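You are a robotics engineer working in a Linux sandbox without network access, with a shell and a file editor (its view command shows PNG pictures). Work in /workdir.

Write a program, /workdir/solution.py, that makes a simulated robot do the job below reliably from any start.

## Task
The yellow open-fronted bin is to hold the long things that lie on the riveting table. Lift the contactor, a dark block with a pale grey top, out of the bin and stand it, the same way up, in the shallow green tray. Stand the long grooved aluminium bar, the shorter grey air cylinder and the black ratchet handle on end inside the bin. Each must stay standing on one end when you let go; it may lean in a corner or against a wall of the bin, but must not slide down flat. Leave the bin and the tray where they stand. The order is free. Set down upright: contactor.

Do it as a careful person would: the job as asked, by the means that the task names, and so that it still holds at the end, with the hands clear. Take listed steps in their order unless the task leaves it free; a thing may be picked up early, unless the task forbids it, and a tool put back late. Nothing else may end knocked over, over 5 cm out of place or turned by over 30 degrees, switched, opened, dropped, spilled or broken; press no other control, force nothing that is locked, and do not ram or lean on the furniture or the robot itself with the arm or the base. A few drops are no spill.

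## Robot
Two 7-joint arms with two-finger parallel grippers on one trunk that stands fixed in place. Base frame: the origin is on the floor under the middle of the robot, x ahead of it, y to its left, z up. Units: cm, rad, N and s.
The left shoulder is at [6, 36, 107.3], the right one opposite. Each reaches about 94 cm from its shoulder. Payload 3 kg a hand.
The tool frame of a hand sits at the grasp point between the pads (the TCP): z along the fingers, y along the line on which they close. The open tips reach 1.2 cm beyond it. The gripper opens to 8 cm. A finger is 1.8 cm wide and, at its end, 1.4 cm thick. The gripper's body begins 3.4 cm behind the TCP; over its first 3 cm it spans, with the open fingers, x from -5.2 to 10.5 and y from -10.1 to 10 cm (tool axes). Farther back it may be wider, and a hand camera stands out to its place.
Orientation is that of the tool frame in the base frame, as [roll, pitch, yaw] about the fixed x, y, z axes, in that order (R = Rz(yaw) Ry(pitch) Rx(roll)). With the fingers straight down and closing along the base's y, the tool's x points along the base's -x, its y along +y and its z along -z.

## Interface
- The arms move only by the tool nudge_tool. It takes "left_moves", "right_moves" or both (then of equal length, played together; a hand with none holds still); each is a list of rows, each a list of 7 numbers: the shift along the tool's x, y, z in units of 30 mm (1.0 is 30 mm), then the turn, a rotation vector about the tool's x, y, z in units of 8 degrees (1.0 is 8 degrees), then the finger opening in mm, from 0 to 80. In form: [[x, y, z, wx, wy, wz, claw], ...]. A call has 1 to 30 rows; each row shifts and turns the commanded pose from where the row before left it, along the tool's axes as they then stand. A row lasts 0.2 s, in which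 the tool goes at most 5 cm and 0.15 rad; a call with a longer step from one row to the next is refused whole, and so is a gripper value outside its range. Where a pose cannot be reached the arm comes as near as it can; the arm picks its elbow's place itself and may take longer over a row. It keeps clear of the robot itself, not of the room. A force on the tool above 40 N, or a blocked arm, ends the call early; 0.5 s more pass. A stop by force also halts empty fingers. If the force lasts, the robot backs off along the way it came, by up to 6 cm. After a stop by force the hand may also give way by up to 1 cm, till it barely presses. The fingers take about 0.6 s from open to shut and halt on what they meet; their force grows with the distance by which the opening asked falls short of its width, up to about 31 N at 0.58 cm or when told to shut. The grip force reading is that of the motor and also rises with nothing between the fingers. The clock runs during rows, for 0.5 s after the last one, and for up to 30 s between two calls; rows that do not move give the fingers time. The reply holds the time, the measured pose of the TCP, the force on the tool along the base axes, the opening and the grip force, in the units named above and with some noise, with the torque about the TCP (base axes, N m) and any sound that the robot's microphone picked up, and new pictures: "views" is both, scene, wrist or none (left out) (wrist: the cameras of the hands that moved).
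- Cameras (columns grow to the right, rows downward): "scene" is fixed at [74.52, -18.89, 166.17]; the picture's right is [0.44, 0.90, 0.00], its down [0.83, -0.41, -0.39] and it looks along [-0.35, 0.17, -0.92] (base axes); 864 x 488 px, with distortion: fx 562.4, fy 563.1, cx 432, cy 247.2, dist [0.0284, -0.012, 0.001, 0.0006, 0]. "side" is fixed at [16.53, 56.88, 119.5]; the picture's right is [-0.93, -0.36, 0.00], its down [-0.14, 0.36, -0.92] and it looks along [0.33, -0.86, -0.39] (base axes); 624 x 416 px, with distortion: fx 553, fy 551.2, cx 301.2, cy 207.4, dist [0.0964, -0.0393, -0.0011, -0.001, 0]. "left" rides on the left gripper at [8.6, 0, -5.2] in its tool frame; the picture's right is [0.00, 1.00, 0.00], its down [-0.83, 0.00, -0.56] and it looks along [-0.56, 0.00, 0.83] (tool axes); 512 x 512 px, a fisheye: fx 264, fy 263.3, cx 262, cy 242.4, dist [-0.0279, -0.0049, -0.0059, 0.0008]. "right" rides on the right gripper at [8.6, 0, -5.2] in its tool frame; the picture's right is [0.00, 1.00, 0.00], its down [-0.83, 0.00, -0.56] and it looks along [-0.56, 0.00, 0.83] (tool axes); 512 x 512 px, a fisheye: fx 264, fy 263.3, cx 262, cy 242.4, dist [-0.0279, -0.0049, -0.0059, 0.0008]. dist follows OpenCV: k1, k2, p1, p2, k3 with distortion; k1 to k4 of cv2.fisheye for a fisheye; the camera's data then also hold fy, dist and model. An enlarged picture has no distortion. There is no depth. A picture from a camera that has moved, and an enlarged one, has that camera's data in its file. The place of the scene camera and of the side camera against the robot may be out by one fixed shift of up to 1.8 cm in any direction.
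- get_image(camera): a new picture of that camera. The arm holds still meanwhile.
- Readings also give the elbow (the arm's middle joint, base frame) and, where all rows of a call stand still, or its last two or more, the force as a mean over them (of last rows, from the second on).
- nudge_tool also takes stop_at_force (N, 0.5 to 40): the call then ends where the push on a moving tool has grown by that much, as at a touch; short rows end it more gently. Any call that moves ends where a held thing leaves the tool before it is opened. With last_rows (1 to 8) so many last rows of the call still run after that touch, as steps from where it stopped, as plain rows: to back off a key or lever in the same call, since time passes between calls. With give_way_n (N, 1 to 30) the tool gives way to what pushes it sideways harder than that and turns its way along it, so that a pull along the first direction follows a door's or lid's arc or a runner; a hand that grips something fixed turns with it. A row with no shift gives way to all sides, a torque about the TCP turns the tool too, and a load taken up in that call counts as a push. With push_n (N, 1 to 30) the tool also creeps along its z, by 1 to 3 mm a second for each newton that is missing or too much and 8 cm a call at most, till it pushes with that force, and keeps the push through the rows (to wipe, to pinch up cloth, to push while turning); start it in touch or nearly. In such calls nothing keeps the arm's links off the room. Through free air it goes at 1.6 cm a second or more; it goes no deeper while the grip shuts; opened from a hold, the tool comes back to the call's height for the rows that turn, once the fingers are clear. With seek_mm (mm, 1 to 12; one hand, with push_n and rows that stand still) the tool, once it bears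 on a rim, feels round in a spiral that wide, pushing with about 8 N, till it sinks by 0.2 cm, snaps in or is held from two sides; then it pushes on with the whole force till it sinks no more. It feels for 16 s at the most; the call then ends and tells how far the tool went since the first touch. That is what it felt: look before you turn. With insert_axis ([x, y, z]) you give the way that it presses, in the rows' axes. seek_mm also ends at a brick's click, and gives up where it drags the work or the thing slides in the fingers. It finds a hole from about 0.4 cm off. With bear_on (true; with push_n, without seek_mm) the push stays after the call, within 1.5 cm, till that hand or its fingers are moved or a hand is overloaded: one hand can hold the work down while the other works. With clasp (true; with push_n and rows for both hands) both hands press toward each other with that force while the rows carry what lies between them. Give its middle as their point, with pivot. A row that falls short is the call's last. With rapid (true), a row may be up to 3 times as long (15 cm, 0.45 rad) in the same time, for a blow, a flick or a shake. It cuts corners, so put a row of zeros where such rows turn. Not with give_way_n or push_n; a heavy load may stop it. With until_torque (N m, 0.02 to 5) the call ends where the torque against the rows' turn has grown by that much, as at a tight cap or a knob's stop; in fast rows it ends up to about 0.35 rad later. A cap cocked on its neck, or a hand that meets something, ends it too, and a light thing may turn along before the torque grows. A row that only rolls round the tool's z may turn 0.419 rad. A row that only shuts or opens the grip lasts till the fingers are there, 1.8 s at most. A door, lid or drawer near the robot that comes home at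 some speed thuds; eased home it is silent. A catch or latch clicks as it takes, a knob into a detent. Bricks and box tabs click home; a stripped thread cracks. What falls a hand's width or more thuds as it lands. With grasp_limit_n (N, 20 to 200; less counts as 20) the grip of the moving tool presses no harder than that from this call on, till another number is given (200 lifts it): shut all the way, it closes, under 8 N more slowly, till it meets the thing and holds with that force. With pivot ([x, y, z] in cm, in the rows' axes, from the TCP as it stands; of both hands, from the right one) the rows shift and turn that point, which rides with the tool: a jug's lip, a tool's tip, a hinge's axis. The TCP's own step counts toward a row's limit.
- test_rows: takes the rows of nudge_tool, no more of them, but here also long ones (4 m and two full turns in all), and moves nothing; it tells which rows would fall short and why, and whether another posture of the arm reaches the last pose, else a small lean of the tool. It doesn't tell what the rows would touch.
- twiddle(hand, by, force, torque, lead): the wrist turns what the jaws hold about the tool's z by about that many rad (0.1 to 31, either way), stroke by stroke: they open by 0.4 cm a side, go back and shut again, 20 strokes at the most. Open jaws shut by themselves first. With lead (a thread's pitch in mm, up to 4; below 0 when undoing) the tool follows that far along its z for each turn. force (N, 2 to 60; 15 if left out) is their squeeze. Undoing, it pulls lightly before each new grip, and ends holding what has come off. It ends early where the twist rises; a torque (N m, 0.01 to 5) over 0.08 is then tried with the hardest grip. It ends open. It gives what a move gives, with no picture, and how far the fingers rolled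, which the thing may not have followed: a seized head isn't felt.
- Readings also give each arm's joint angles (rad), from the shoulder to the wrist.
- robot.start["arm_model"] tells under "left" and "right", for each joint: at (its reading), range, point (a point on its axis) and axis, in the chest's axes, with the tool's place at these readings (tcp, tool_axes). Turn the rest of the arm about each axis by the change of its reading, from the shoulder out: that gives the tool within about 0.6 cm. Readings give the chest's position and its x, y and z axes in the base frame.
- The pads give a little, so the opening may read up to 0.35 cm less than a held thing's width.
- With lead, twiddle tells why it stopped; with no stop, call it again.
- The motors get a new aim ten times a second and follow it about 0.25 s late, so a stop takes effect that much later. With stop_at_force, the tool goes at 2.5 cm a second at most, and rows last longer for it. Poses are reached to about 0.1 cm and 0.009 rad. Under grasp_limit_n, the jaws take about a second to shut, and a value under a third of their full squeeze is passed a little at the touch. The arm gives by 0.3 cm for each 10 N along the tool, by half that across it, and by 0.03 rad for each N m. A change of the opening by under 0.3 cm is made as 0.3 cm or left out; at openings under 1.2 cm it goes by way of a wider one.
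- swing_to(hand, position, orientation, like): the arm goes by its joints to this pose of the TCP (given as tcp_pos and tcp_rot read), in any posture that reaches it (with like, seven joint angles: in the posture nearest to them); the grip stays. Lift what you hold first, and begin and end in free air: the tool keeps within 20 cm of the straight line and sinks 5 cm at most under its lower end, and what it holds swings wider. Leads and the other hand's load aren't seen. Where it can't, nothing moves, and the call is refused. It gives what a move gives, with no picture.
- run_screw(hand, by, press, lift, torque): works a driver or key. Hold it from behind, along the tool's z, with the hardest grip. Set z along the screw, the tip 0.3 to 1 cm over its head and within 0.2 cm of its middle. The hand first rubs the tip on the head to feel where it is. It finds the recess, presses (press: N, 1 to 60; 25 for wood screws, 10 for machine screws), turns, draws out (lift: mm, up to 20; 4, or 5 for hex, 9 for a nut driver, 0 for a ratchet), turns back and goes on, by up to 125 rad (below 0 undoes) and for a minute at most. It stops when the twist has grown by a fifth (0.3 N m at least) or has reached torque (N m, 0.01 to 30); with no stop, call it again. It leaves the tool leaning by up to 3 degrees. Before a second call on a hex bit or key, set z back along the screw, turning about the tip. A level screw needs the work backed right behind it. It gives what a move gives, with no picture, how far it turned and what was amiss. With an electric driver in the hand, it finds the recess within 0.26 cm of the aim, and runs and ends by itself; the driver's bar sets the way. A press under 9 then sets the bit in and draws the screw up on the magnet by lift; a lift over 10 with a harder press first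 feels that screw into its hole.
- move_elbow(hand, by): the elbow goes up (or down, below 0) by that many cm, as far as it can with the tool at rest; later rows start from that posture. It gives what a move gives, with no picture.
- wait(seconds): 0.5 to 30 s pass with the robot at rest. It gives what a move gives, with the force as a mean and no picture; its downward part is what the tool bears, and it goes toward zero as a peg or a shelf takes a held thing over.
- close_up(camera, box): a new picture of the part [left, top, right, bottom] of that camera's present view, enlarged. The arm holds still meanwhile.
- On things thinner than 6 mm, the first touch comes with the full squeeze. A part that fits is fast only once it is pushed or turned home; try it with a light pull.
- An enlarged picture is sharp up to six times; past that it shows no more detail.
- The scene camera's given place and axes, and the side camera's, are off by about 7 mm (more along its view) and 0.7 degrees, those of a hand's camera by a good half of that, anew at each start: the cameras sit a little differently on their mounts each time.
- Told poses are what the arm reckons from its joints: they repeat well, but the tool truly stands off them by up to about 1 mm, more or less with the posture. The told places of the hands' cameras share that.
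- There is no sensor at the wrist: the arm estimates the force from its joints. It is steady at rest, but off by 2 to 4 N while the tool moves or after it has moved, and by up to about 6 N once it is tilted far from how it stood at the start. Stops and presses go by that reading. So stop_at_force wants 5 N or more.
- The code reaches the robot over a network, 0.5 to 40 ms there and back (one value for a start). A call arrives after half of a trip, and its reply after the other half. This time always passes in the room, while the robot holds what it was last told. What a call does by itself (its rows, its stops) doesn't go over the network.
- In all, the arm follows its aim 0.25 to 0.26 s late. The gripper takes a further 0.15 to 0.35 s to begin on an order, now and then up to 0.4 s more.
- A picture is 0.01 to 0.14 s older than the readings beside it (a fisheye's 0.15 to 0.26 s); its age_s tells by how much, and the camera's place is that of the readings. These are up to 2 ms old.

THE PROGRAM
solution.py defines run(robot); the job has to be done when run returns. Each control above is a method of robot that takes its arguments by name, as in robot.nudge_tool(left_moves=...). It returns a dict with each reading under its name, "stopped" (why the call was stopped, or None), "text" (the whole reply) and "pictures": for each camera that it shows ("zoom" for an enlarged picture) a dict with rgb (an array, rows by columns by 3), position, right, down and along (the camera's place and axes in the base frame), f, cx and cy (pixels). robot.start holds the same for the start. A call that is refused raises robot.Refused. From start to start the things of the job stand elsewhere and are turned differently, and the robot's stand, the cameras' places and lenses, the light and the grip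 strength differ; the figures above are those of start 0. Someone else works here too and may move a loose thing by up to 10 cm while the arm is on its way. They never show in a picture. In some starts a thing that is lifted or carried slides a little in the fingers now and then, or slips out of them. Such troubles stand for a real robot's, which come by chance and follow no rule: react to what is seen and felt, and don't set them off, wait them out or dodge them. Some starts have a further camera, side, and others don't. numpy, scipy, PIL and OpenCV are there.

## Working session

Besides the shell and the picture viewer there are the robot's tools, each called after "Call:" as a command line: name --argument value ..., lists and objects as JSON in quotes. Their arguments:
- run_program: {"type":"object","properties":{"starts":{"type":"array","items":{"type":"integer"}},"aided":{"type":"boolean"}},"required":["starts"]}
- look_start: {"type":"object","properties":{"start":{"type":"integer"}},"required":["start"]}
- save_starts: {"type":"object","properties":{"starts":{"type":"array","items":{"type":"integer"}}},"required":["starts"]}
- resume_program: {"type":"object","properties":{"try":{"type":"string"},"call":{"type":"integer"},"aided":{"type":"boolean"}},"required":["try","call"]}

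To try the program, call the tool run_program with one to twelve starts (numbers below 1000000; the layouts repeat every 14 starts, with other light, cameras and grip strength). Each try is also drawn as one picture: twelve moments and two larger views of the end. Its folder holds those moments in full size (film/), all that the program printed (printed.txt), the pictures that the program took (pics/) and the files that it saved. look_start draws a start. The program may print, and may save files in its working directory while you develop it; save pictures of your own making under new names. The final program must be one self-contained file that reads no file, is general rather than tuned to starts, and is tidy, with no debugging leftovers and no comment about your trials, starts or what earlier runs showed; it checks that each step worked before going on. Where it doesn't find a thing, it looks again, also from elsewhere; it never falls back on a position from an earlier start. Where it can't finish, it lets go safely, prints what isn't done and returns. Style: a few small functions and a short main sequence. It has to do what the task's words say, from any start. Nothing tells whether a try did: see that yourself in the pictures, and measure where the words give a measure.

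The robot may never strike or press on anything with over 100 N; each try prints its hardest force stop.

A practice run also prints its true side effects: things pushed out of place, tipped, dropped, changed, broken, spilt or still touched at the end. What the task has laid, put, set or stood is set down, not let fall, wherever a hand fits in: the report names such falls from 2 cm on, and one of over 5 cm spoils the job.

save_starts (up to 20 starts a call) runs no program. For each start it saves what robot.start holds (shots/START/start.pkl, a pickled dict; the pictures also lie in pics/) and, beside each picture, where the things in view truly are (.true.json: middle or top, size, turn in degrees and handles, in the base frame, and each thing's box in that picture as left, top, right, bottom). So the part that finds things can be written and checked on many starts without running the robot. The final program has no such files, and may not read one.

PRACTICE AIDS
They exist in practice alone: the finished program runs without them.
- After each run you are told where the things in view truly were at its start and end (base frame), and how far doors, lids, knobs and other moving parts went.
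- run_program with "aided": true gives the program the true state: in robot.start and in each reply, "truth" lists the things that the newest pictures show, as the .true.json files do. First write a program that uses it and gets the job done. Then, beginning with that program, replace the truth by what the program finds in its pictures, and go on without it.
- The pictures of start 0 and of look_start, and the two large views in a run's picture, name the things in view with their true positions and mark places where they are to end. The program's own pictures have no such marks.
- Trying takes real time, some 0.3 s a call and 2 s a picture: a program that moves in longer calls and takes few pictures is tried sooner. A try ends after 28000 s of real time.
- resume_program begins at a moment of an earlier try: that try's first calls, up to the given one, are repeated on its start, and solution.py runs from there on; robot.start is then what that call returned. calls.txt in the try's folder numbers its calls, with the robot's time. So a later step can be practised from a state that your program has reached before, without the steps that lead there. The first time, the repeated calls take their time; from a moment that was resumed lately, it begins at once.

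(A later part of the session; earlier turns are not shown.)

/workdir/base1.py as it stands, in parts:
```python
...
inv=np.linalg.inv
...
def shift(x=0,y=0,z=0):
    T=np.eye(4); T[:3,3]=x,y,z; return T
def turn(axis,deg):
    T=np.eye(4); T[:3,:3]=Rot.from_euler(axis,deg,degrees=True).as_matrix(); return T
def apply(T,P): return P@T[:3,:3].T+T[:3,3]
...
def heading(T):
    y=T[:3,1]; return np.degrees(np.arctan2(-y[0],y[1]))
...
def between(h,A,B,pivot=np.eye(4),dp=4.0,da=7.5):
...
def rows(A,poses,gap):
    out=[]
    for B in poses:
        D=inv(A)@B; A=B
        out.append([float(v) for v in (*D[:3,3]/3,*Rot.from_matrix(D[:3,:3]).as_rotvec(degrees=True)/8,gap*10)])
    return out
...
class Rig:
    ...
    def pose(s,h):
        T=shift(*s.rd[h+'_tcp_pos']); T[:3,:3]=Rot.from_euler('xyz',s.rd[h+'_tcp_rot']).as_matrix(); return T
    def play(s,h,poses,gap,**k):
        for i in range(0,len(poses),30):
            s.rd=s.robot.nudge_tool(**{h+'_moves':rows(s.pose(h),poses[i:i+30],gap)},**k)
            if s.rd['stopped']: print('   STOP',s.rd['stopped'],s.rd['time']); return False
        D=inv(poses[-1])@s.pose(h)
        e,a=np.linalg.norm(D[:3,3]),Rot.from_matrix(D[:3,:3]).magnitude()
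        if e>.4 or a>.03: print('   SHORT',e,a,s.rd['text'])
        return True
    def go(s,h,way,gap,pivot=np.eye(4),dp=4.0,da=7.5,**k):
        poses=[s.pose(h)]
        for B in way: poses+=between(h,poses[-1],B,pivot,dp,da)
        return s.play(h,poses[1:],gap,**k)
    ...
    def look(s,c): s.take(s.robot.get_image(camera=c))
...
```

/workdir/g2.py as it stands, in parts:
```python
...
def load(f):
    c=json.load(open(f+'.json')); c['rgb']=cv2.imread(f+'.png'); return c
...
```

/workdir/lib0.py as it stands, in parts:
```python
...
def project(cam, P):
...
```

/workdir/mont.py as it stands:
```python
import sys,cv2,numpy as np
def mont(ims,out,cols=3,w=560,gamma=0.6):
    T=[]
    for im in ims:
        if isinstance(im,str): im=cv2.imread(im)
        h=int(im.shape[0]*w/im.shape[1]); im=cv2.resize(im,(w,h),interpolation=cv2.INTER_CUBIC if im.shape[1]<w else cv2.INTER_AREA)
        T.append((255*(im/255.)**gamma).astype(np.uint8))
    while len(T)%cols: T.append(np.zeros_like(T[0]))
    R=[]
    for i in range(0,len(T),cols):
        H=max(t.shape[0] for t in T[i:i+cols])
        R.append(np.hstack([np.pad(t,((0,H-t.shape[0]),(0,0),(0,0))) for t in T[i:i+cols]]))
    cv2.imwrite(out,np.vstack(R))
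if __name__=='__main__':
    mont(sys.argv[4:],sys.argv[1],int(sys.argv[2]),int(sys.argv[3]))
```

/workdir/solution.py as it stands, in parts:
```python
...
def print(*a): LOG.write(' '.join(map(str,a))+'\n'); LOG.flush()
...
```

```bash
cd /workdir; for s in 2 5; do grep -A1 "^  low" runs/008_start$s/log.txt | sed -n 4p | cut -c1-60; done; grep -n " 5[2-5]\.. s" runs/008_start2/calls.txt | head -4;  grep -n " \(49\|50\)\.. s" runs/008_start5/calls.txt | head -4
cat base1.py > solution.py; cat >> solution.py <<'E'
def run(robot):
    rig=Rig.__new__(Rig); rig.robot=robot; rig.world={}; rig.log=[]; rig.raw={}
    rig.rd=robot.wait(seconds=1); h='left'; rig.look(h)
    P=rig.pose(h); F=shift(*rig.raw['ratchet']['centre'][:2],rig.raw['ratchet']['foot_top_z'][0])@turn('z',heading(P)); held=inv(P)@F; F[2,3]=75.4
    import builtins
    for a in (3,5,7,9,11,13):
        rig.go(h,[shift(z=.8)@F@turn('x',a)@inv(held)],0,dp=.5,da=2)
        rig.rd=robot.nudge_tool(left_moves=rows(rig.pose(h),between(h,rig.pose(h),shift(z=-1.2)@rig.pose(h),dp=.1),0),stop_at_force=5)
        rig.look(h); t0=rig.raw['ratchet']
        rig.play(h,[rig.pose(h)]*2,4); rig.play(h,[rig.pose(h)]*2,7.5);rig.rd=robot.wait(seconds=1.5); rig.look(h); t=rig.raw['ratchet']
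        c=apply(inv(F),np.array([t0['centre'],t['centre']]))
        print(a,c.round(2).tolist(),t0['tilt'],t['tilt'],t['foot_top_z'])
        if t['foot_top_z'][1]<88 or abs(c[1,1]-c[0,1])<.2 or abs(c[1,1])>abs(c[0,1]): break
        rig.go(h,[F@shift(c[1,0],c[1,1],0)@inv(held)],7.5,dp=.5,da=2); rig.play(h,[rig.pose(h)]*2,0); rig.go(h,[shift(z=.8)@rig.pose(h)],0)
E
```

```text
  low t 54.0 z [72.12, 8.46, 91.21] gap 2.6 42.7 F [1.3, 1.9
  low t 49.6 z [76.67, 8.33, 91.11] gap 2.32 28.9 F [0.6, -0
36:36 52.1 s nudge_tool
37:37 52.1 s get_image
38:38 54.0 s nudge_tool
39:39 54.1 s get_image
38:38 49.6 s nudge_tool
39:39 49.6 s get_image
```

Call:
resume_program --try "008_start2" --call 38 --aided true

```text
start 2: the program ran to its end; ended at 65 s after 9 calls; force stops 0; side effects: ratchet is still touched; picture: runs/009_start2/film.png
truly, at the start (base frame, cm): contactor middle [66.3, 10.0, 79.0], turned -135.0 degrees; done tray top [60.5, -15.1, 75.3], turned 34.0 degrees; air cylinder middle [41.8, -18.9, 76.3], turned 117.0 degrees; bin top [67.7, 8.6, 75.4], turned -135.0 degrees; profile offcut middle [54.0, 19.6, 76.5], turned -135.0 degrees; ratchet handle middle [36.6, -0.6, 76.1], turned 32.0 degrees; spin riveter air valve middle [60.6, -42.7, 81.1], turned to 0.0 degrees (shut 0.0, open 90.0); finished parts tray middle [60.5, -15.1, 76.8], turned 34.0 degrees; stacking bin middle [67.7, 8.6, 81.2], turned -135.0 degrees; insulating tape middle [79.8, 20.6, 75.9], turned -135.0 degrees; spin riveter peening head middle [86.3, -49.5, 98.9], slid to 0.0 (shut 0.0, open 6.0)
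truly, at the end (base frame, cm): contactor middle [60.6, -15.1, 78.9], turned 154.0 degrees; done tray top [60.5, -15.1, 75.3], turned 34.0 degrees; air cylinder middle [41.8, -18.9, 76.3], turned 117.0 degrees; bin top [67.7, 8.6, 75.4], turned -135.0 degrees; profile offcut middle [54.0, 19.6, 76.5], turned -135.0 degrees; ratchet handle middle [71.5, 6.9, 83.1], turned 42.0 degrees; stacking bin middle [67.7, 8.6, 81.2], turned -135.0 degrees; finished parts tray middle [60.5, -15.1, 76.8], turned 34.0 degrees; spin riveter air valve middle [60.6, -42.7, 81.1], turned to 0.0 degrees (shut 0.0, open 90.0)
truly, parts that move: spin riveter air valve turns from 0 (shut) to 90 (open) degrees: 0 at the start, 0 to 0 on the way, 0 at the end; spin riveter peening head slides from 0 (shut) to 60 (open) mm: 0 at the start, 0 to 0 on the way, 0 at the end; spin riveter loading slide slides from 0 (shut) to 140 (open) mm: 0 at the start, 0 to 0 on the way, 0 at the end
3 [[-0.07, -0.35, 7.8], [-0.14, -1.56, 7.7]] 90 90 [75.2, 91.0]
```

Call:
resume_program --try "008_start5" --call 38 --aided true

```text
start 5: the program ran to its end; ended at 123 s after 59 calls; force stops 0; side effects: ratchet is still touched; picture: runs/010_start5/film.png
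truly, at the start (base frame, cm): contactor middle [70.8, 10.0, 79.0], turned -135.0 degrees; done tray top [68.6, -13.0, 75.3], turned -136.0 degrees; air cylinder middle [40.5, -19.1, 76.3], turned 145.0 degrees; profile offcut middle [53.4, 16.5, 76.5], turned -137.0 degrees; ratchet handle middle [49.6, -1.9, 76.1], turned -96.0 degrees; spin riveter air valve middle [60.6, -42.7, 81.1], turned to 0.0 degrees (shut 0.0, open 90.0); finished parts tray middle [68.6, -13.0, 76.8], turned -136.0 degrees; stacking bin middle [72.2, 8.6, 81.2], turned -135.0 degrees; spin riveter peening head middle [86.3, -49.5, 98.9], slid to 0.0 (shut 0.0, open 6.0); insulating tape middle [84.2, 20.6, 75.9], turned -135.0 degrees; spin riveter loading slide middle [85.1, -50.6, 79.7], slid to 0.0 (shut 0.0, open 14.0)
truly, at the end (base frame, cm): contactor middle [67.1, -14.3, 78.9], turned 164.0 degrees; done tray top [68.6, -13.0, 75.3], turned -136.0 degrees; air cylinder middle [40.5, -19.1, 76.3], turned 145.0 degrees; bin top [72.2, 8.6, 75.4], turned -135.0 degrees; profile offcut middle [53.4, 16.5, 76.5], turned -137.0 degrees; ratchet handle middle [75.1, 5.6, 83.1], turned -135.0 degrees; stacking bin middle [72.2, 8.6, 81.2], turned -135.0 degrees; insulating tape middle [84.2, 20.6, 75.9], turned -135.0 degrees; finished parts tray middle [68.6, -13.0, 76.8], turned -136.0 degrees; spin riveter air valve middle [60.6, -42.7, 81.1], turned to 0.0 degrees (shut 0.0, open 90.0)
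truly, parts that move: spin riveter air valve turns from 0 (shut) to 90 (open) degrees: 0 at the start, 0 to 0 on the way, 0 at the end; spin riveter peening head slides from 0 (shut) to 60 (open) mm: 0 at the start, 0 to 0 on the way, 0 at the end; spin riveter loading slide slides from 0 (shut) to 140 (open) mm: 0 at the start, 0 to 0 on the way, 0 at the end
3 [[-0.0, -0.28, 7.9], [0.0, -0.0, 7.8]] 90 90 [75.4, 91.1]
5 [[-0.0, -0.57, 7.9], [-0.07, 0.07, 7.8]] 90 90 [75.4, 91.1]
7 [[0.07, -0.92, 7.9], [0.14, -0.0, 7.8]] 90 90 [75.4, 91.1]
9 [[-0.0, -1.13, 7.9], [0.07, 0.07, 7.8]] 90 90 [75.4, 91.1]
11 [[0.07, -1.48, 7.9], [0.07, -0.07, 7.8]] 90 90 [75.4, 91.1]
13 [[0.14, -1.7, 7.9], [0.14, -3.11, 7.7]] 90 90 [75.4, 90.8]
```

```bash
cd /workdir; mkdir -p src; cat > src/a_geom.py <<'E'
import itertools

import cv2
import numpy as np
from scipy.spatial import ConvexHull
from scipy.spatial.transform import Rotation

inv = np.linalg.inv
norm = np.linalg.norm


# ---------------------------------------------------------------- poses (4 x 4, cm and degrees)

def shift(x=0.0, y=0.0, z=0.0):
    pose = np.eye(4)
    pose[:3, 3] = x, y, z
    return pose


def turn(axis, degrees):
    pose = np.eye(4)
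    pose[:3, :3] = Rotation.from_euler(axis, degrees, degrees=True).as_matrix()
    return pose


def apply(pose, points):
    return points @ np.swapaxes(pose[..., :3, :3], -1, -2) + pose[..., None, :3, 3]


def rotvec(pose):
    return Rotation.from_matrix(pose[..., :3, :3]).as_rotvec(degrees=True)


def heading(vector):
    return np.degrees(np.arctan2(vector[1], vector[0]))


def apart(a, b):
    """Distance and angle between two poses."""
    return norm(a[:3, 3] - b[:3, 3]), norm(rotvec(inv(a) @ b))
E
cat > src/b_shapes.py <<'E'


# ---------------------------------------------------------------- shapes

class Part:
    """A convex piece. tone: 1 shows the thing's tint, 0 shows plain edges, None shows nothing."""

    def __init__(self, corners, tone=0):
        self.corners, self.tone = np.array(corners, float), tone
        hull = ConvexHull(self.corners)
        self.planes = np.unique(hull.equations.round(5), axis=0)
        samples = []
        for i, j in itertools.combinations(range(len(hull.simplices)), 2):
            shared = np.intersect1d(hull.simplices[i], hull.simplices[j])
            faces = hull.equations[[i, j], :3]
            if len(shared) == 2 and faces[0] @ faces[1] < 0.999:
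                a, b = self.corners[shared]
                count = int(np.ceil(norm(b - a) / 0.6))
                samples += [(a + (b - a) * (k + 0.5) / count, (b - a) / count, *faces) for k in range(count)]
        self.edges = np.array(samples)  # point, step along the edge, normals of its two faces

    def distance(self, points):
        return (points @ self.planes[:, :3].T + self.planes[:, 3]).max(-1)

    def hides(self, points, eye):
        near = points @ self.planes[:, :3].T + self.planes[:, 3] + 0.03
        far = self.planes[:, :3] @ eye + self.planes[:, 3] + 0.03
        cut = near / (near - far + 1e-12)
        return np.where(far < near, cut, 0).max(1).clip(0) < np.where(far >= near, cut, 1).min(1).clip(None, 1)


def span(value):
    return value if isinstance(value, tuple) else (-value, value)


def box(x, y, z, tone=0):
    return Part(list(itertools.product(span(x), span(y), span(z))), tone)


def prism(axis, ends, outline, tone=0):
    return Part([np.insert(np.array(corner, float), axis, end) for corner in outline for end in span(ends)], tone)


def circle(radius, a=0.0, b=0.0):
    return [(a + radius * np.cos(t), b + radius * np.sin(t)) for t in np.arange(12) * np.pi / 6]


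def octagon(a, b, bevel):
    (a0, a1), (b0, b1) = span(a), span(b)
    return ([(u, v) for u in (a0, a1) for v in (b0 + bevel, b1 - bevel)]
            + [(u, v) for u in (a0 + bevel, a1 - bevel) for v in (b0, b1)])


def fingers(gap):
    parts = []
    for s in (-1, 1):
        def across(*outline):
            return [(s * (gap / 2 + y), z) for y, z in outline]
        parts += [prism(0, 0.9, across((0, -0.6), (0, 1.2), (0.85, 1.2), (0.85, -0.6)), None),
                  prism(0, 0.9, across((0.85, -0.6), (0.85, 1.2), (1.4, 1.2), (1.4, -0.6))),
                  prism(0, 1.0, across((0.85, -0.6), (1.4, -0.6), (2.65, -2.3), (1.85, -2.3))),
                  prism(0, 1.0, across((1.2, -2.3), (2.65, -2.3), (2.65, -3.4), (1.2, -3.4)), None)]
    return parts


SIDES = (-1, 1)
CHEEK = ((-11, 0), (-11, 5.2), (-5.5, 12.5), (11, 12.5), (11, 0))
# Origins lie under the middle of the foot. The bin opens toward its -y; a long thing's length is its z.
SHAPES = {
    "bin": [prism(0, (7.25 * s, 7.6 * s), CHEEK, 1) for s in SIDES]
    + [box((7.25 * s, 7.95 * s), (-5.5, 11), (11.3, 12.5), 1) for s in SIDES]
    + [box(7.6, (10.6, 11), (0, 12.5), 1), box(7.6, (-11, -10.6), (0, 5.2), 1), box(7.6, 11, (0, 0.4), None)],
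    "tray": [box(7.9, (5.2 * s, 5.9 * s), (3.0, 3.7), 1) for s in SIDES]
    + [box((7.2 * s, 7.9 * s), 5.9, (3.0, 3.7), 1) for s in SIDES]
    + [box(7.6, (5.2 * s, 5.6 * s), (0, 3.0), None) for s in SIDES]
    + [box((7.2 * s, 7.6 * s), 5.6, (0, 3.0), None) for s in SIDES] + [box(7.6, 5.6, (0, 0.3), None)],
    "tape": [prism(2, (0, 1.8), circle(3.1), 1)],
    "contactor": [box(2.15, 3.5, (0, 4.8), None), prism(1, 1.7, octagon(2.2, (4.5, 7.2), 0.25), 1)]
    + [prism(2, (4.8, 4.9), circle(0.3, x, 2.65 * s), 1) for x in (-1.45, -0.48, 0.48, 1.45) for s in SIDES],
    "bar": [box((0.4 * a, 1.5 * a), (0.4 * b, 1.5 * b), (0, 17.8)) for a in SIDES for b in SIDES]
    + [box(0.9, 0.9, (0, 17.8), None)],
    "cylinder": [box(1.4, 1.4, (0, 0.8)), prism(2, (0.8, 8.5), octagon(1.27, 1.27, 0.25)), box(1.4, 1.4, (8.5, 9.3)),
                 prism(2, (9.3, 11.9), circle(0.33)), prism(2, (10.9, 11.4), circle(0.6))]
    + [prism(1, (2.05, 2.85), circle(0.47, 0, z), 1) for z in (0.45, 8.8)],
    "ratchet": [prism(0, 1.1, octagon(1.28, (0, 7.9), 0.55), 1), box(0.45, 0.58, (7.9, 13.5), 1),
                prism(0, 1.1, circle(1.15, 0, 14.4), 1)],
}
DARK = (-0.33, -0.33, -0.33)
TINTS = {"bin": (0.5, 0.3, -0.8), "tray": (-1.0, 1.4, -0.4), "tape": (0.8, -0.5, -0.3), "contactor": (0, 0.3, 0.7),
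         "bar": DARK, "cylinder": DARK, "ratchet": DARK}
LENGTH = {"contactor": 7.2, "bar": 17.8, "cylinder": 12.0, "ratchet": 15.7}
PALM = box(1.9, 10.2, (-11, -3.4), None)
E
cat > dev.py <<'E'
import pickle,glob,json,time
exec(open('/workdir/src/a_geom.py').read()); exec(open('/workdir/src/b_shapes.py').read())
import os
if os.path.exists('/workdir/src/c_vision.py'): exec(open('/workdir/src/c_vision.py').read())
from mont import mont
NAMES={'stacking bin':'bin','finished parts tray':'tray','contactor':'contactor','profile offcut':'bar','air cylinder':'cylinder','ratchet handle':'ratchet','insulating tape':'tape'}
def tpose(rd,h):
    T=shift(*rd[h+'_tcp_pos']); T[:3,:3]=Rotation.from_euler('xyz',rd[h+'_tcp_rot']).as_matrix(); return T
def tworld(truth):
    W={}
    for t in truth:
        n=NAMES.get(t['name'])
        if not n: continue
        T=shift(*t['centre'])@turn('z',t['yaw'])
        if n in ('bar','cylinder','ratchet'):
            if t['tilt']>3: continue
            T=T@turn('y',90)@shift(z=-LENGTH[n]/2)
        else: T=T@shift(z=-t['size'][2]/2)
        W[n]=T
    return W
E
cat > g4.py <<'E'
from dev import *
from lib0 import project
ims=[]
for s,h in ((0,'left'),(1,'right'),(2,'left'),(3,'right'),(4,'left'),(9,'left')):
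    S=pickle.load(open(f'shots/{s}/start.pkl','rb')); c=S['pictures'][h]; T=tpose(S,h)
    im=(255*(c['rgb'][:,:,::-1]/255)**.6).astype(np.uint8); k=4
    im=cv2.resize(im,None,fx=k,fy=k,interpolation=cv2.INTER_CUBIC)
    for p in fingers(8):
        for e in p.edges:
            if e[2][0]>.5 or e[3][0]>.5:
                u=((project(c,apply(T,np.array([e[0]-e[1]/2,e[0]+e[1]/2])))+.5)*k-.5).astype(int); cv2.line(im,tuple(u[0]),tuple(u[1]),(0,0,255),1)
    ims.append(np.hstack([im[300*k:440*k,60*k:190*k],im[300*k:440*k,335*k:465*k]]))
mont(ims,'v/a.png',2,840,1)
E
python3 g4.py
```

```text
(no output)
```

View /workdir/v/a.png

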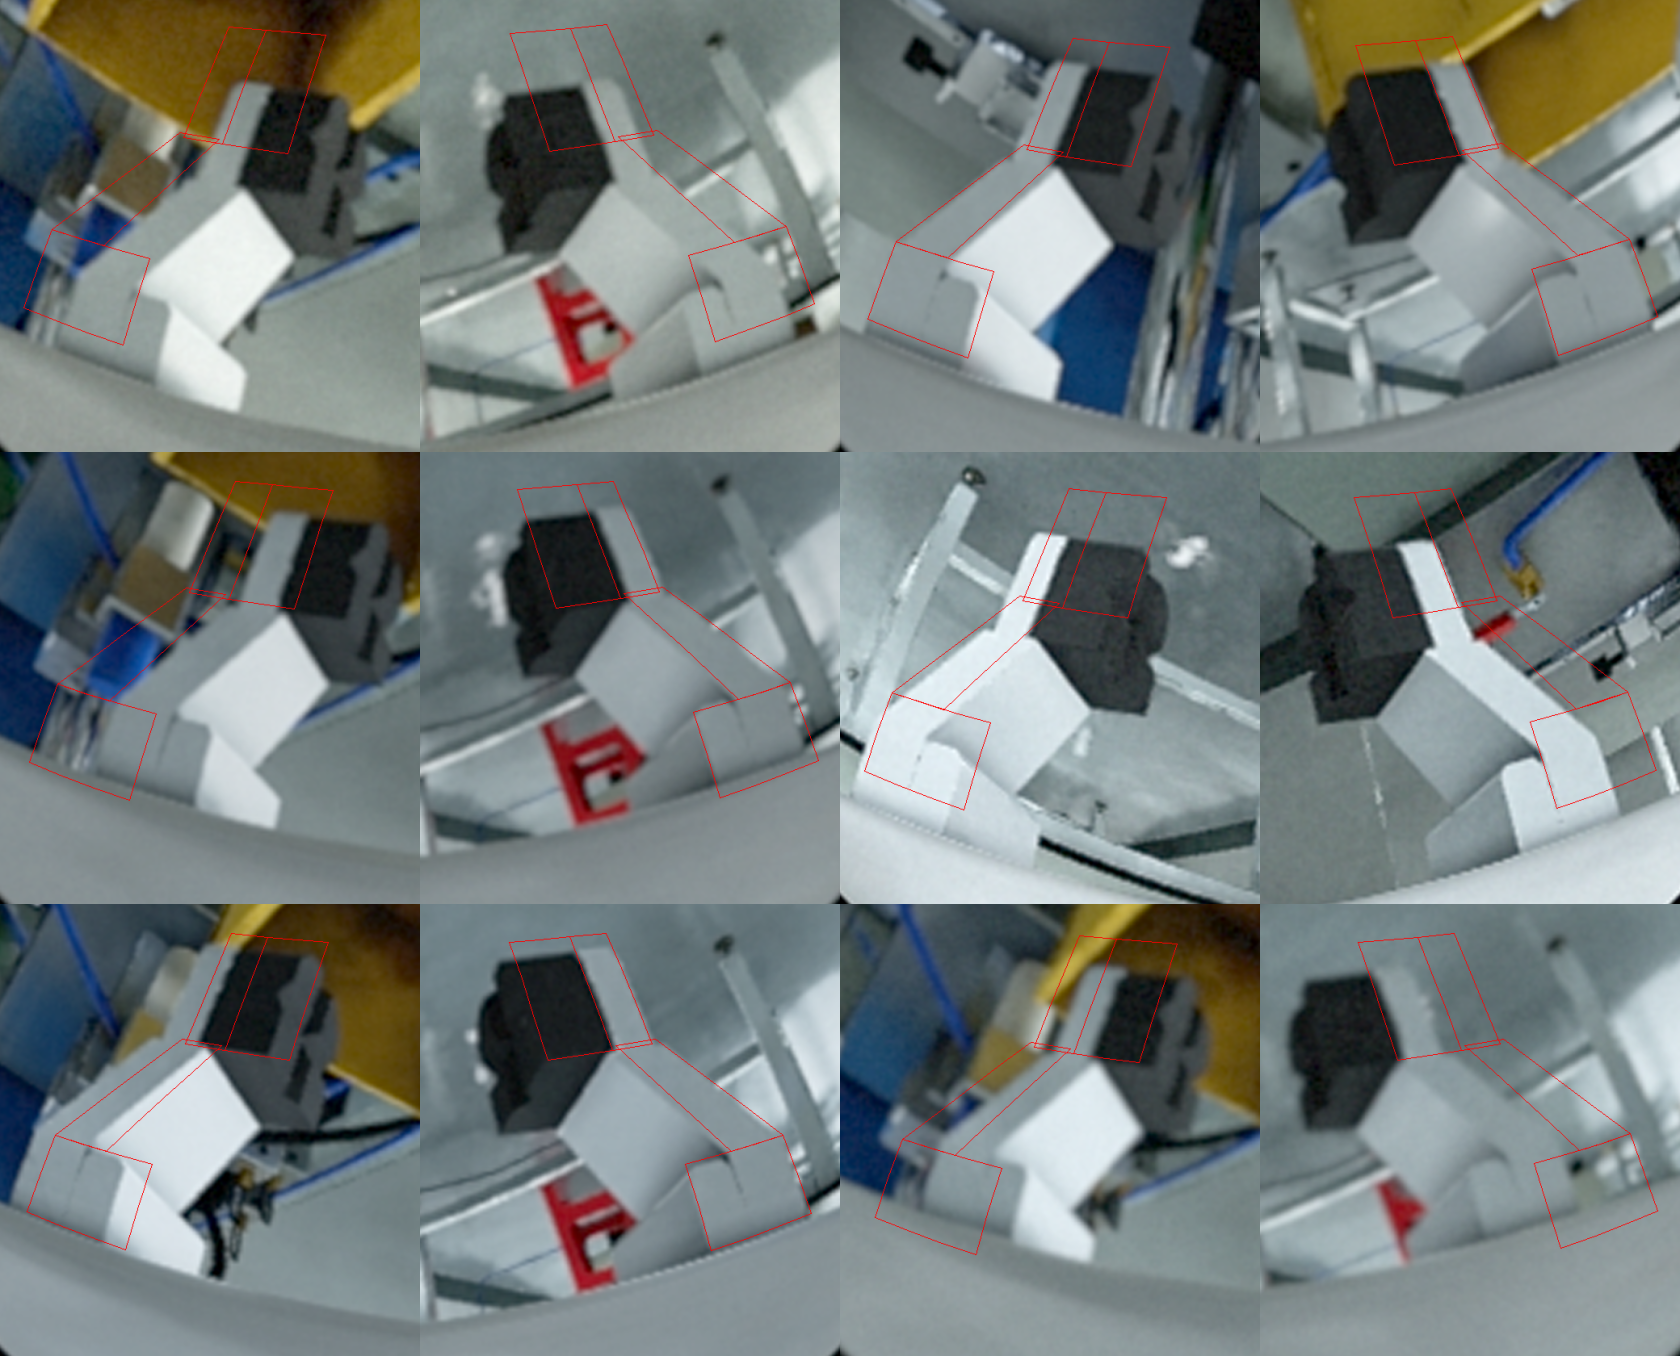

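```bash
cd /workdir && ls -la . src runs && cat src/a_geom.py src/b_shapes.py dev.py lib0.py k.py
```

```text
.:
total 108
drwxr-xr-x  8 agent agent  4096 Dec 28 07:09 .
drwxr-xr-x 22 root  root   4096 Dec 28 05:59 ..
-rw-r--r--  1 agent agent 10416 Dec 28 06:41 aided1.py
-rw-r--r--  1 agent agent  8354 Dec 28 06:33 base1.py
-rw-r--r--  1 agent agent   438 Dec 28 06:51 brief.py
-rw-r--r--  1 agent agent   912 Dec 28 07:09 dev.py
-rw-r--r--  1 agent agent   772 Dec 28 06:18 g.py
-rw-r--r--  1 agent agent  1481 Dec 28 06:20 g2.py
-rw-r--r--  1 agent agent   618 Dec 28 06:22 g3.py
-rw-r--r--  1 agent agent   702 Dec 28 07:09 g4.py
-rw-r--r--  1 agent agent  1284 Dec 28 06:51 k.py
-rw-r--r--  1 agent agent  2187 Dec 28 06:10 lib0.py
-rw-r--r--  1 agent agent   702 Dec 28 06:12 mont.py
drwxr-xr-x  2 agent agent  4096 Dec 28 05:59 pics
drwxr-xr-x 18 agent agent  4096 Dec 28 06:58 runs
drwxr-xr-x 22 agent agent  4096 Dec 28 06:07 shots
-rw-r--r--  1 agent agent  9454 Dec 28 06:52 solution.py
drwxr-xr-x  2 agent agent  4096 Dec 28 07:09 src
drwxr-xr-x  3 agent agent  4096 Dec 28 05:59 start0
-rw-r--r--  1 agent agent   179 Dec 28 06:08 truth.py
drwxr-xr-x  2 agent agent  4096 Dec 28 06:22 v

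runs:
total 72
drwxr-xr-x 18 agent agent 4096 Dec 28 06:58 .
drwxr-xr-x  8 agent agent 4096 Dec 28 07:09 ..
drwxr-xr-x  4 agent agent 4096 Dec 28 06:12 002_start0
drwxr-xr-x  4 agent agent 4096 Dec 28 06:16 003_start0
drwxr-xr-x  4 agent agent 4096 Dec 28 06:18 004_start0
drwxr-xr-x  4 agent agent 4096 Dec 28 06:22 005_start0
drwxr-xr-x  4 agent agent 4096 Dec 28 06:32 006_start0
drwxr-xr-x  4 agent agent 4096 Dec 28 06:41 007_start0
drwxr-xr-x  4 agent agent 4096 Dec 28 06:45 008_start1
drwxr-xr-x  4 agent agent 4096 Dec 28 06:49 008_start2
drwxr-xr-x  4 agent agent 4096 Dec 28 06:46 008_start3
drwxr-xr-x  4 agent agent 4096 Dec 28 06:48 008_start4
drwxr-xr-x  4 agent agent 4096 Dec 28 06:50 008_start5
drwxr-xr-x  4 agent agent 4096 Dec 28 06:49 008_start6
drwxr-xr-x  4 agent agent 4096 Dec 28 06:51 008_start7
drwxr-xr-x  4 agent agent 4096 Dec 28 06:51 008_start8
drwxr-xr-x  4 agent agent 4096 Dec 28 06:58 009_start2
drwxr-xr-x  4 agent agent 4096 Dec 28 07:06 010_start5

src:
total 20
drwxr-xr-x 2 agent agent 4096 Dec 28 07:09 .
drwxr-xr-x 8 agent agent 4096 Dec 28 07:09 ..
-rw-r--r-- 1 agent agent  927 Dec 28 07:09 a_geom.py
-rw-r--r-- 1 agent agent 4599 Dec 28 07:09 b_shapes.py
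import itertools

import cv2
import numpy as np
from scipy.spatial import ConvexHull
from scipy.spatial.transform import Rotation

inv = np.linalg.inv
norm = np.linalg.norm


# ---------------------------------------------------------------- poses (4 x 4, cm and degrees)

def shift(x=0.0, y=0.0, z=0.0):
    pose = np.eye(4)
    pose[:3, 3] = x, y, z
    return pose


def turn(axis, degrees):
    pose = np.eye(4)
    pose[:3, :3] = Rotation.from_euler(axis, degrees, degrees=True).as_matrix()
    return pose


def apply(pose, points):
    return points @ np.swapaxes(pose[..., :3, :3], -1, -2) + pose[..., None, :3, 3]


def rotvec(pose):
    return Rotation.from_matrix(pose[..., :3, :3]).as_rotvec(degrees=True)


def heading(vector):
    return np.degrees(np.arctan2(vector[1], vector[0]))


def apart(a, b):
    """Distance and angle between two poses."""
    return norm(a[:3, 3] - b[:3, 3]), norm(rotvec(inv(a) @ b))


# ---------------------------------------------------------------- shapes

class Part:
    """A convex piece. tone: 1 shows the thing's tint, 0 shows plain edges, None shows nothing."""

    def __init__(self, corners, tone=0):
        self.corners, self.tone = np.array(corners, float), tone
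        hull = ConvexHull(self.corners)
        self.planes = np.unique(hull.equations.round(5), axis=0)
        samples = []
        for i, j in itertools.combinations(range(len(hull.simplices)), 2):
            shared = np.intersect1d(hull.simplices[i], hull.simplices[j])
            faces = hull.equations[[i, j], :3]
            if len(shared) == 2 and faces[0] @ faces[1] < 0.999:
                a, b = self.corners[shared]
                count = int(np.ceil(norm(b - a) / 0.6))
                samples += [(a + (b - a) * (k + 0.5) / count, (b - a) / count, *faces) for k in range(count)]
        self.edges = np.array(samples)  # point, step along the edge, normals of its two faces

    def distance(self, points):
        return (points @ self.planes[:, :3].T + self.planes[:, 3]).max(-1)

    def hides(self, points, eye):
        near = points @ self.planes[:, :3].T + self.planes[:, 3] + 0.03
        far = self.planes[:, :3] @ eye + self.planes[:, 3] + 0.03
        cut = near / (near - far + 1e-12)
        return np.where(far < near, cut, 0).max(1).clip(0) < np.where(far >= near, cut, 1).min(1).clip(None, 1)


def span(value):
    return value if isinstance(value, tuple) else (-value, value)


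def box(x, y, z, tone=0):
    return Part(list(itertools.product(span(x), span(y), span(z))), tone)


def prism(axis, ends, outline, tone=0):
    return Part([np.insert(np.array(corner, float), axis, end) for corner in outline for end in span(ends)], tone)


def circle(radius, a=0.0, b=0.0):
    return [(a + radius * np.cos(t), b + radius * np.sin(t)) for t in np.arange(12) * np.pi / 6]


def octagon(a, b, bevel):
    (a0, a1), (b0, b1) = span(a), span(b)
    return ([(u, v) for u in (a0, a1) for v in (b0 + bevel, b1 - bevel)]
            + [(u, v) for u in (a0 + bevel, a1 - bevel) for v in (b0, b1)])


def fingers(gap):
    parts = []
    for s in (-1, 1):
        def across(*outline):
            return [(s * (gap / 2 + y), z) for y, z in outline]
        parts += [prism(0, 0.9, across((0, -0.6), (0, 1.2), (0.85, 1.2), (0.85, -0.6)), None),
                  prism(0, 0.9, across((0.85, -0.6), (0.85, 1.2), (1.4, 1.2), (1.4, -0.6))),
                  prism(0, 1.0, across((0.85, -0.6), (1.4, -0.6), (2.65, -2.3), (1.85, -2.3))),
                  prism(0, 1.0, across((1.2, -2.3), (2.65, -2.3), (2.65, -3.4), (1.2, -3.4)), None)]
    return parts


SIDES = (-1, 1)
CHEEK = ((-11, 0), (-11, 5.2), (-5.5, 12.5), (11, 12.5), (11, 0))
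# Origins lie under the middle of the foot. The bin opens toward its -y; a long thing's length is its z.
SHAPES = {
    "bin": [prism(0, (7.25 * s, 7.6 * s), CHEEK, 1) for s in SIDES]
    + [box((7.25 * s, 7.95 * s), (-5.5, 11), (11.3, 12.5), 1) for s in SIDES]
    + [box(7.6, (10.6, 11), (0, 12.5), 1), box(7.6, (-11, -10.6), (0, 5.2), 1), box(7.6, 11, (0, 0.4), None)],
    "tray": [box(7.9, (5.2 * s, 5.9 * s), (3.0, 3.7), 1) for s in SIDES]
    + [box((7.2 * s, 7.9 * s), 5.9, (3.0, 3.7), 1) for s in SIDES]
    + [box(7.6, (5.2 * s, 5.6 * s), (0, 3.0), None) for s in SIDES]
    + [box((7.2 * s, 7.6 * s), 5.6, (0, 3.0), None) for s in SIDES] + [box(7.6, 5.6, (0, 0.3), None)],
    "tape": [prism(2, (0, 1.8), circle(3.1), 1)],
    "contactor": [box(2.15, 3.5, (0, 4.8), None), prism(1, 1.7, octagon(2.2, (4.5, 7.2), 0.25), 1)]
    + [prism(2, (4.8, 4.9), circle(0.3, x, 2.65 * s), 1) for x in (-1.45, -0.48, 0.48, 1.45) for s in SIDES],
    "bar": [box((0.4 * a, 1.5 * a), (0.4 * b, 1.5 * b), (0, 17.8)) for a in SIDES for b in SIDES]
    + [box(0.9, 0.9, (0, 17.8), None)],
    "cylinder": [box(1.4, 1.4, (0, 0.8)), prism(2, (0.8, 8.5), octagon(1.27, 1.27, 0.25)), box(1.4, 1.4, (8.5, 9.3)),
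                 prism(2, (9.3, 11.9), circle(0.33)), prism(2, (10.9, 11.4), circle(0.6))]
    + [prism(1, (2.05, 2.85), circle(0.47, 0, z), 1) for z in (0.45, 8.8)],
    "ratchet": [prism(0, 1.1, octagon(1.28, (0, 7.9), 0.55), 1), box(0.45, 0.58, (7.9, 13.5), 1),
                prism(0, 1.1, circle(1.15, 0, 14.4), 1)],
}
DARK = (-0.33, -0.33, -0.33)
TINTS = {"bin": (0.5, 0.3, -0.8), "tray": (-1.0, 1.4, -0.4), "tape": (0.8, -0.5, -0.3), "contactor": (0, 0.3, 0.7),
         "bar": DARK, "cylinder": DARK, "ratchet": DARK}
LENGTH = {"contactor": 7.2, "bar": 17.8, "cylinder": 12.0, "ratchet": 15.7}
PALM = box(1.9, 10.2, (-11, -3.4), None)
import pickle,glob,json,time
exec(open('/workdir/src/a_geom.py').read()); exec(open('/workdir/src/b_shapes.py').read())
import os
if os.path.exists('/workdir/src/c_vision.py'): exec(open('/workdir/src/c_vision.py').read())
from mont import mont
NAMES={'stacking bin':'bin','finished parts tray':'tray','contactor':'contactor','profile offcut':'bar','air cylinder':'cylinder','ratchet handle':'ratchet','insulating tape':'tape'}
def tpose(rd,h):
    T=shift(*rd[h+'_tcp_pos']); T[:3,:3]=Rotation.from_euler('xyz',rd[h+'_tcp_rot']).as_matrix(); return T
def tworld(truth):
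    W={}
    for t in truth:
        n=NAMES.get(t['name'])
        if not n: continue
        T=shift(*t['centre'])@turn('z',t['yaw'])
        if n in ('bar','cylinder','ratchet'):
            if t['tilt']>3: continue
            T=T@turn('y',90)@shift(z=-LENGTH[n]/2)
        else: T=T@shift(z=-t['size'][2]/2)
        W[n]=T
    return W
import numpy as np, cv2, pickle
from scipy.spatial.transform import Rotation as Rot
def project(cam, P):
    P=np.asarray(P,float)
    M=np.array([cam['right'],cam['down'],cam['along']],float)
    q=(P-np.asarray(cam['position']))@M.T
    x,y,z=q[...,0],q[...,1],q[...,2]
    d=cam.get('dist'); fy=cam.get('fy',cam['f'])
    if cam.get('model')=='fisheye':
        r=np.hypot(x,y); t=np.arctan2(r,z); t2=t*t
        td=t*(1+t2*(d[0]+t2*(d[1]+t2*(d[2]+t2*d[3]))))
        s=td/np.maximum(r,1e-9); u,v=x*s,y*s
    else:
        u,v=x/z,y/z
        if d is not None:
            r2=u*u+v*v; k=1+r2*(d[0]+r2*(d[1]+r2*d[4]))
            u,v=u*k+2*d[2]*u*v+d[3]*(r2+2*u*u), v*k+d[2]*(r2+2*v*v)+2*d[3]*u*v
    return np.stack([cam['f']*u+cam['cx'],fy*v+cam['cy']],-1)
def pose(rd,h):
    return np.array(rd[h+'_tcp_pos']), Rot.from_euler('xyz',rd[h+'_tcp_rot']).as_matrix()
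def rows_to(p0,R0,p1,R1,gap,v=4.0,w=0.13):
    rv=Rot.from_matrix(R0.T@R1).as_rotvec()
    n=max(1,int(np.ceil(max(np.linalg.norm(p1-p0)/v,np.linalg.norm(rv)/w))))
    rows=[]
    for i in range(n):
        R=R0@Rot.from_rotvec(rv*i/n).as_matrix()
        rows.append([*(R.T@(p1-p0)/n/3),*(np.degrees(rv/n)/8),gap])
    return [[float(x) for x in r] for r in rows]
def down(yaw,tilt=0):
    return Rot.from_euler('z',yaw,degrees=True).as_matrix()@np.diag([-1.,1,-1])@Rot.from_euler('y',tilt,degrees=True).as_matrix()
class B:
    def __init__(s,robot): s.r=robot; s.rd=robot.start; s.n=0
    def go(s,h,p,R,gap=80,v=4.0,w=0.13,**k):
        rows=rows_to(*pose(s.rd,h),np.array(p,float),R,gap,v,w)
        for i in range(0,len(rows),30):
            s.rd=s.r.nudge_tool(**{h+'_moves':rows[i:i+30]},**k)
            if s.rd['stopped']: print('STOP',s.rd['stopped']); break
        q,Q=pose(s.rd,h)
        print(h,'err',np.round(q-p,2),round(Rot.from_matrix(Q.T@R).magnitude(),3),s.rd[h+'_joint angles'],s.rd[h+'_contact_force'],s.rd[h+'_finger_gap'],s.rd['time'])
    def zoom(s,cam,c,P,half):
        u=project(c,P); H,W=c['rgb'].shape[:2]
        u=np.clip(u,half,[W-half,H-half])
        r=s.r.close_up(camera=cam,box=[int(u[0]-half),int(u[1]-half),int(u[0]+half),int(u[1]+half)])
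        return r['pictures']['zoom']
import pickle,numpy as np,glob
from scipy.spatial.transform import Rotation as Rot
S=pickle.load(open('shots/0/start.pkl','rb'))
def fk(h,q,S=S):
    m=S['arm_model'][h]; T=np.eye(4); T[:3,3]=S['chest position']; A=[];P=[]
    for a,p,d in zip(m['axis'],m['point'],np.array(q)-m['at']):
        a=np.array(a); a/=np.linalg.norm(a); A.append(T[:3,:3]@a); P.append(T[:3,:3]@p+T[:3,3])
        D=np.eye(4); D[:3,:3]=Rot.from_rotvec(a*d).as_matrix(); D[:3,3]=p-D[:3,:3]@p; T=T@D
    E=np.eye(4); E[:3,:3]=np.array(m['tool_axes']).T; E[:3,3]=m['tcp']; T=T@E
    A=np.array(A);P=np.array(P)
    return T,np.vstack([np.cross(A,T[:3,3]-P).T/100,A.T])
for s in (5,6,8):
  L=pickle.load(open(f'runs/008_start{s}/log.pkl','rb'))
  for a,b in zip(L,L[1:]):
    for h in ('left','right'):
        pa,pb=np.array(a['rd'][h+'_tcp_pos']),np.array(b['rd'][h+'_tcp_pos'])
        if np.linalg.norm((pa-pb)[:2])<.3 and abs(pa[2]-pb[2])>10:
            q=np.array(a['rd'][h+'_joint angles']); q0=q.copy(); e=np.linalg.norm(fk(h,q)[0][:3,3]-pa)
            for i in range(100): q+=np.linalg.pinv(fk(h,q)[1])@np.r_[(pb-pa)/1e4,0,0,0]
            J=fk(h,q)[1]; n=np.linalg.svd(J)[2][-1]; n*=np.sign(n[2])
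            print(s,round(e,2),round((pb-pa)[2]),q0.round(2),(b['rd'][h+'_joint angles']-q).round(2))
```

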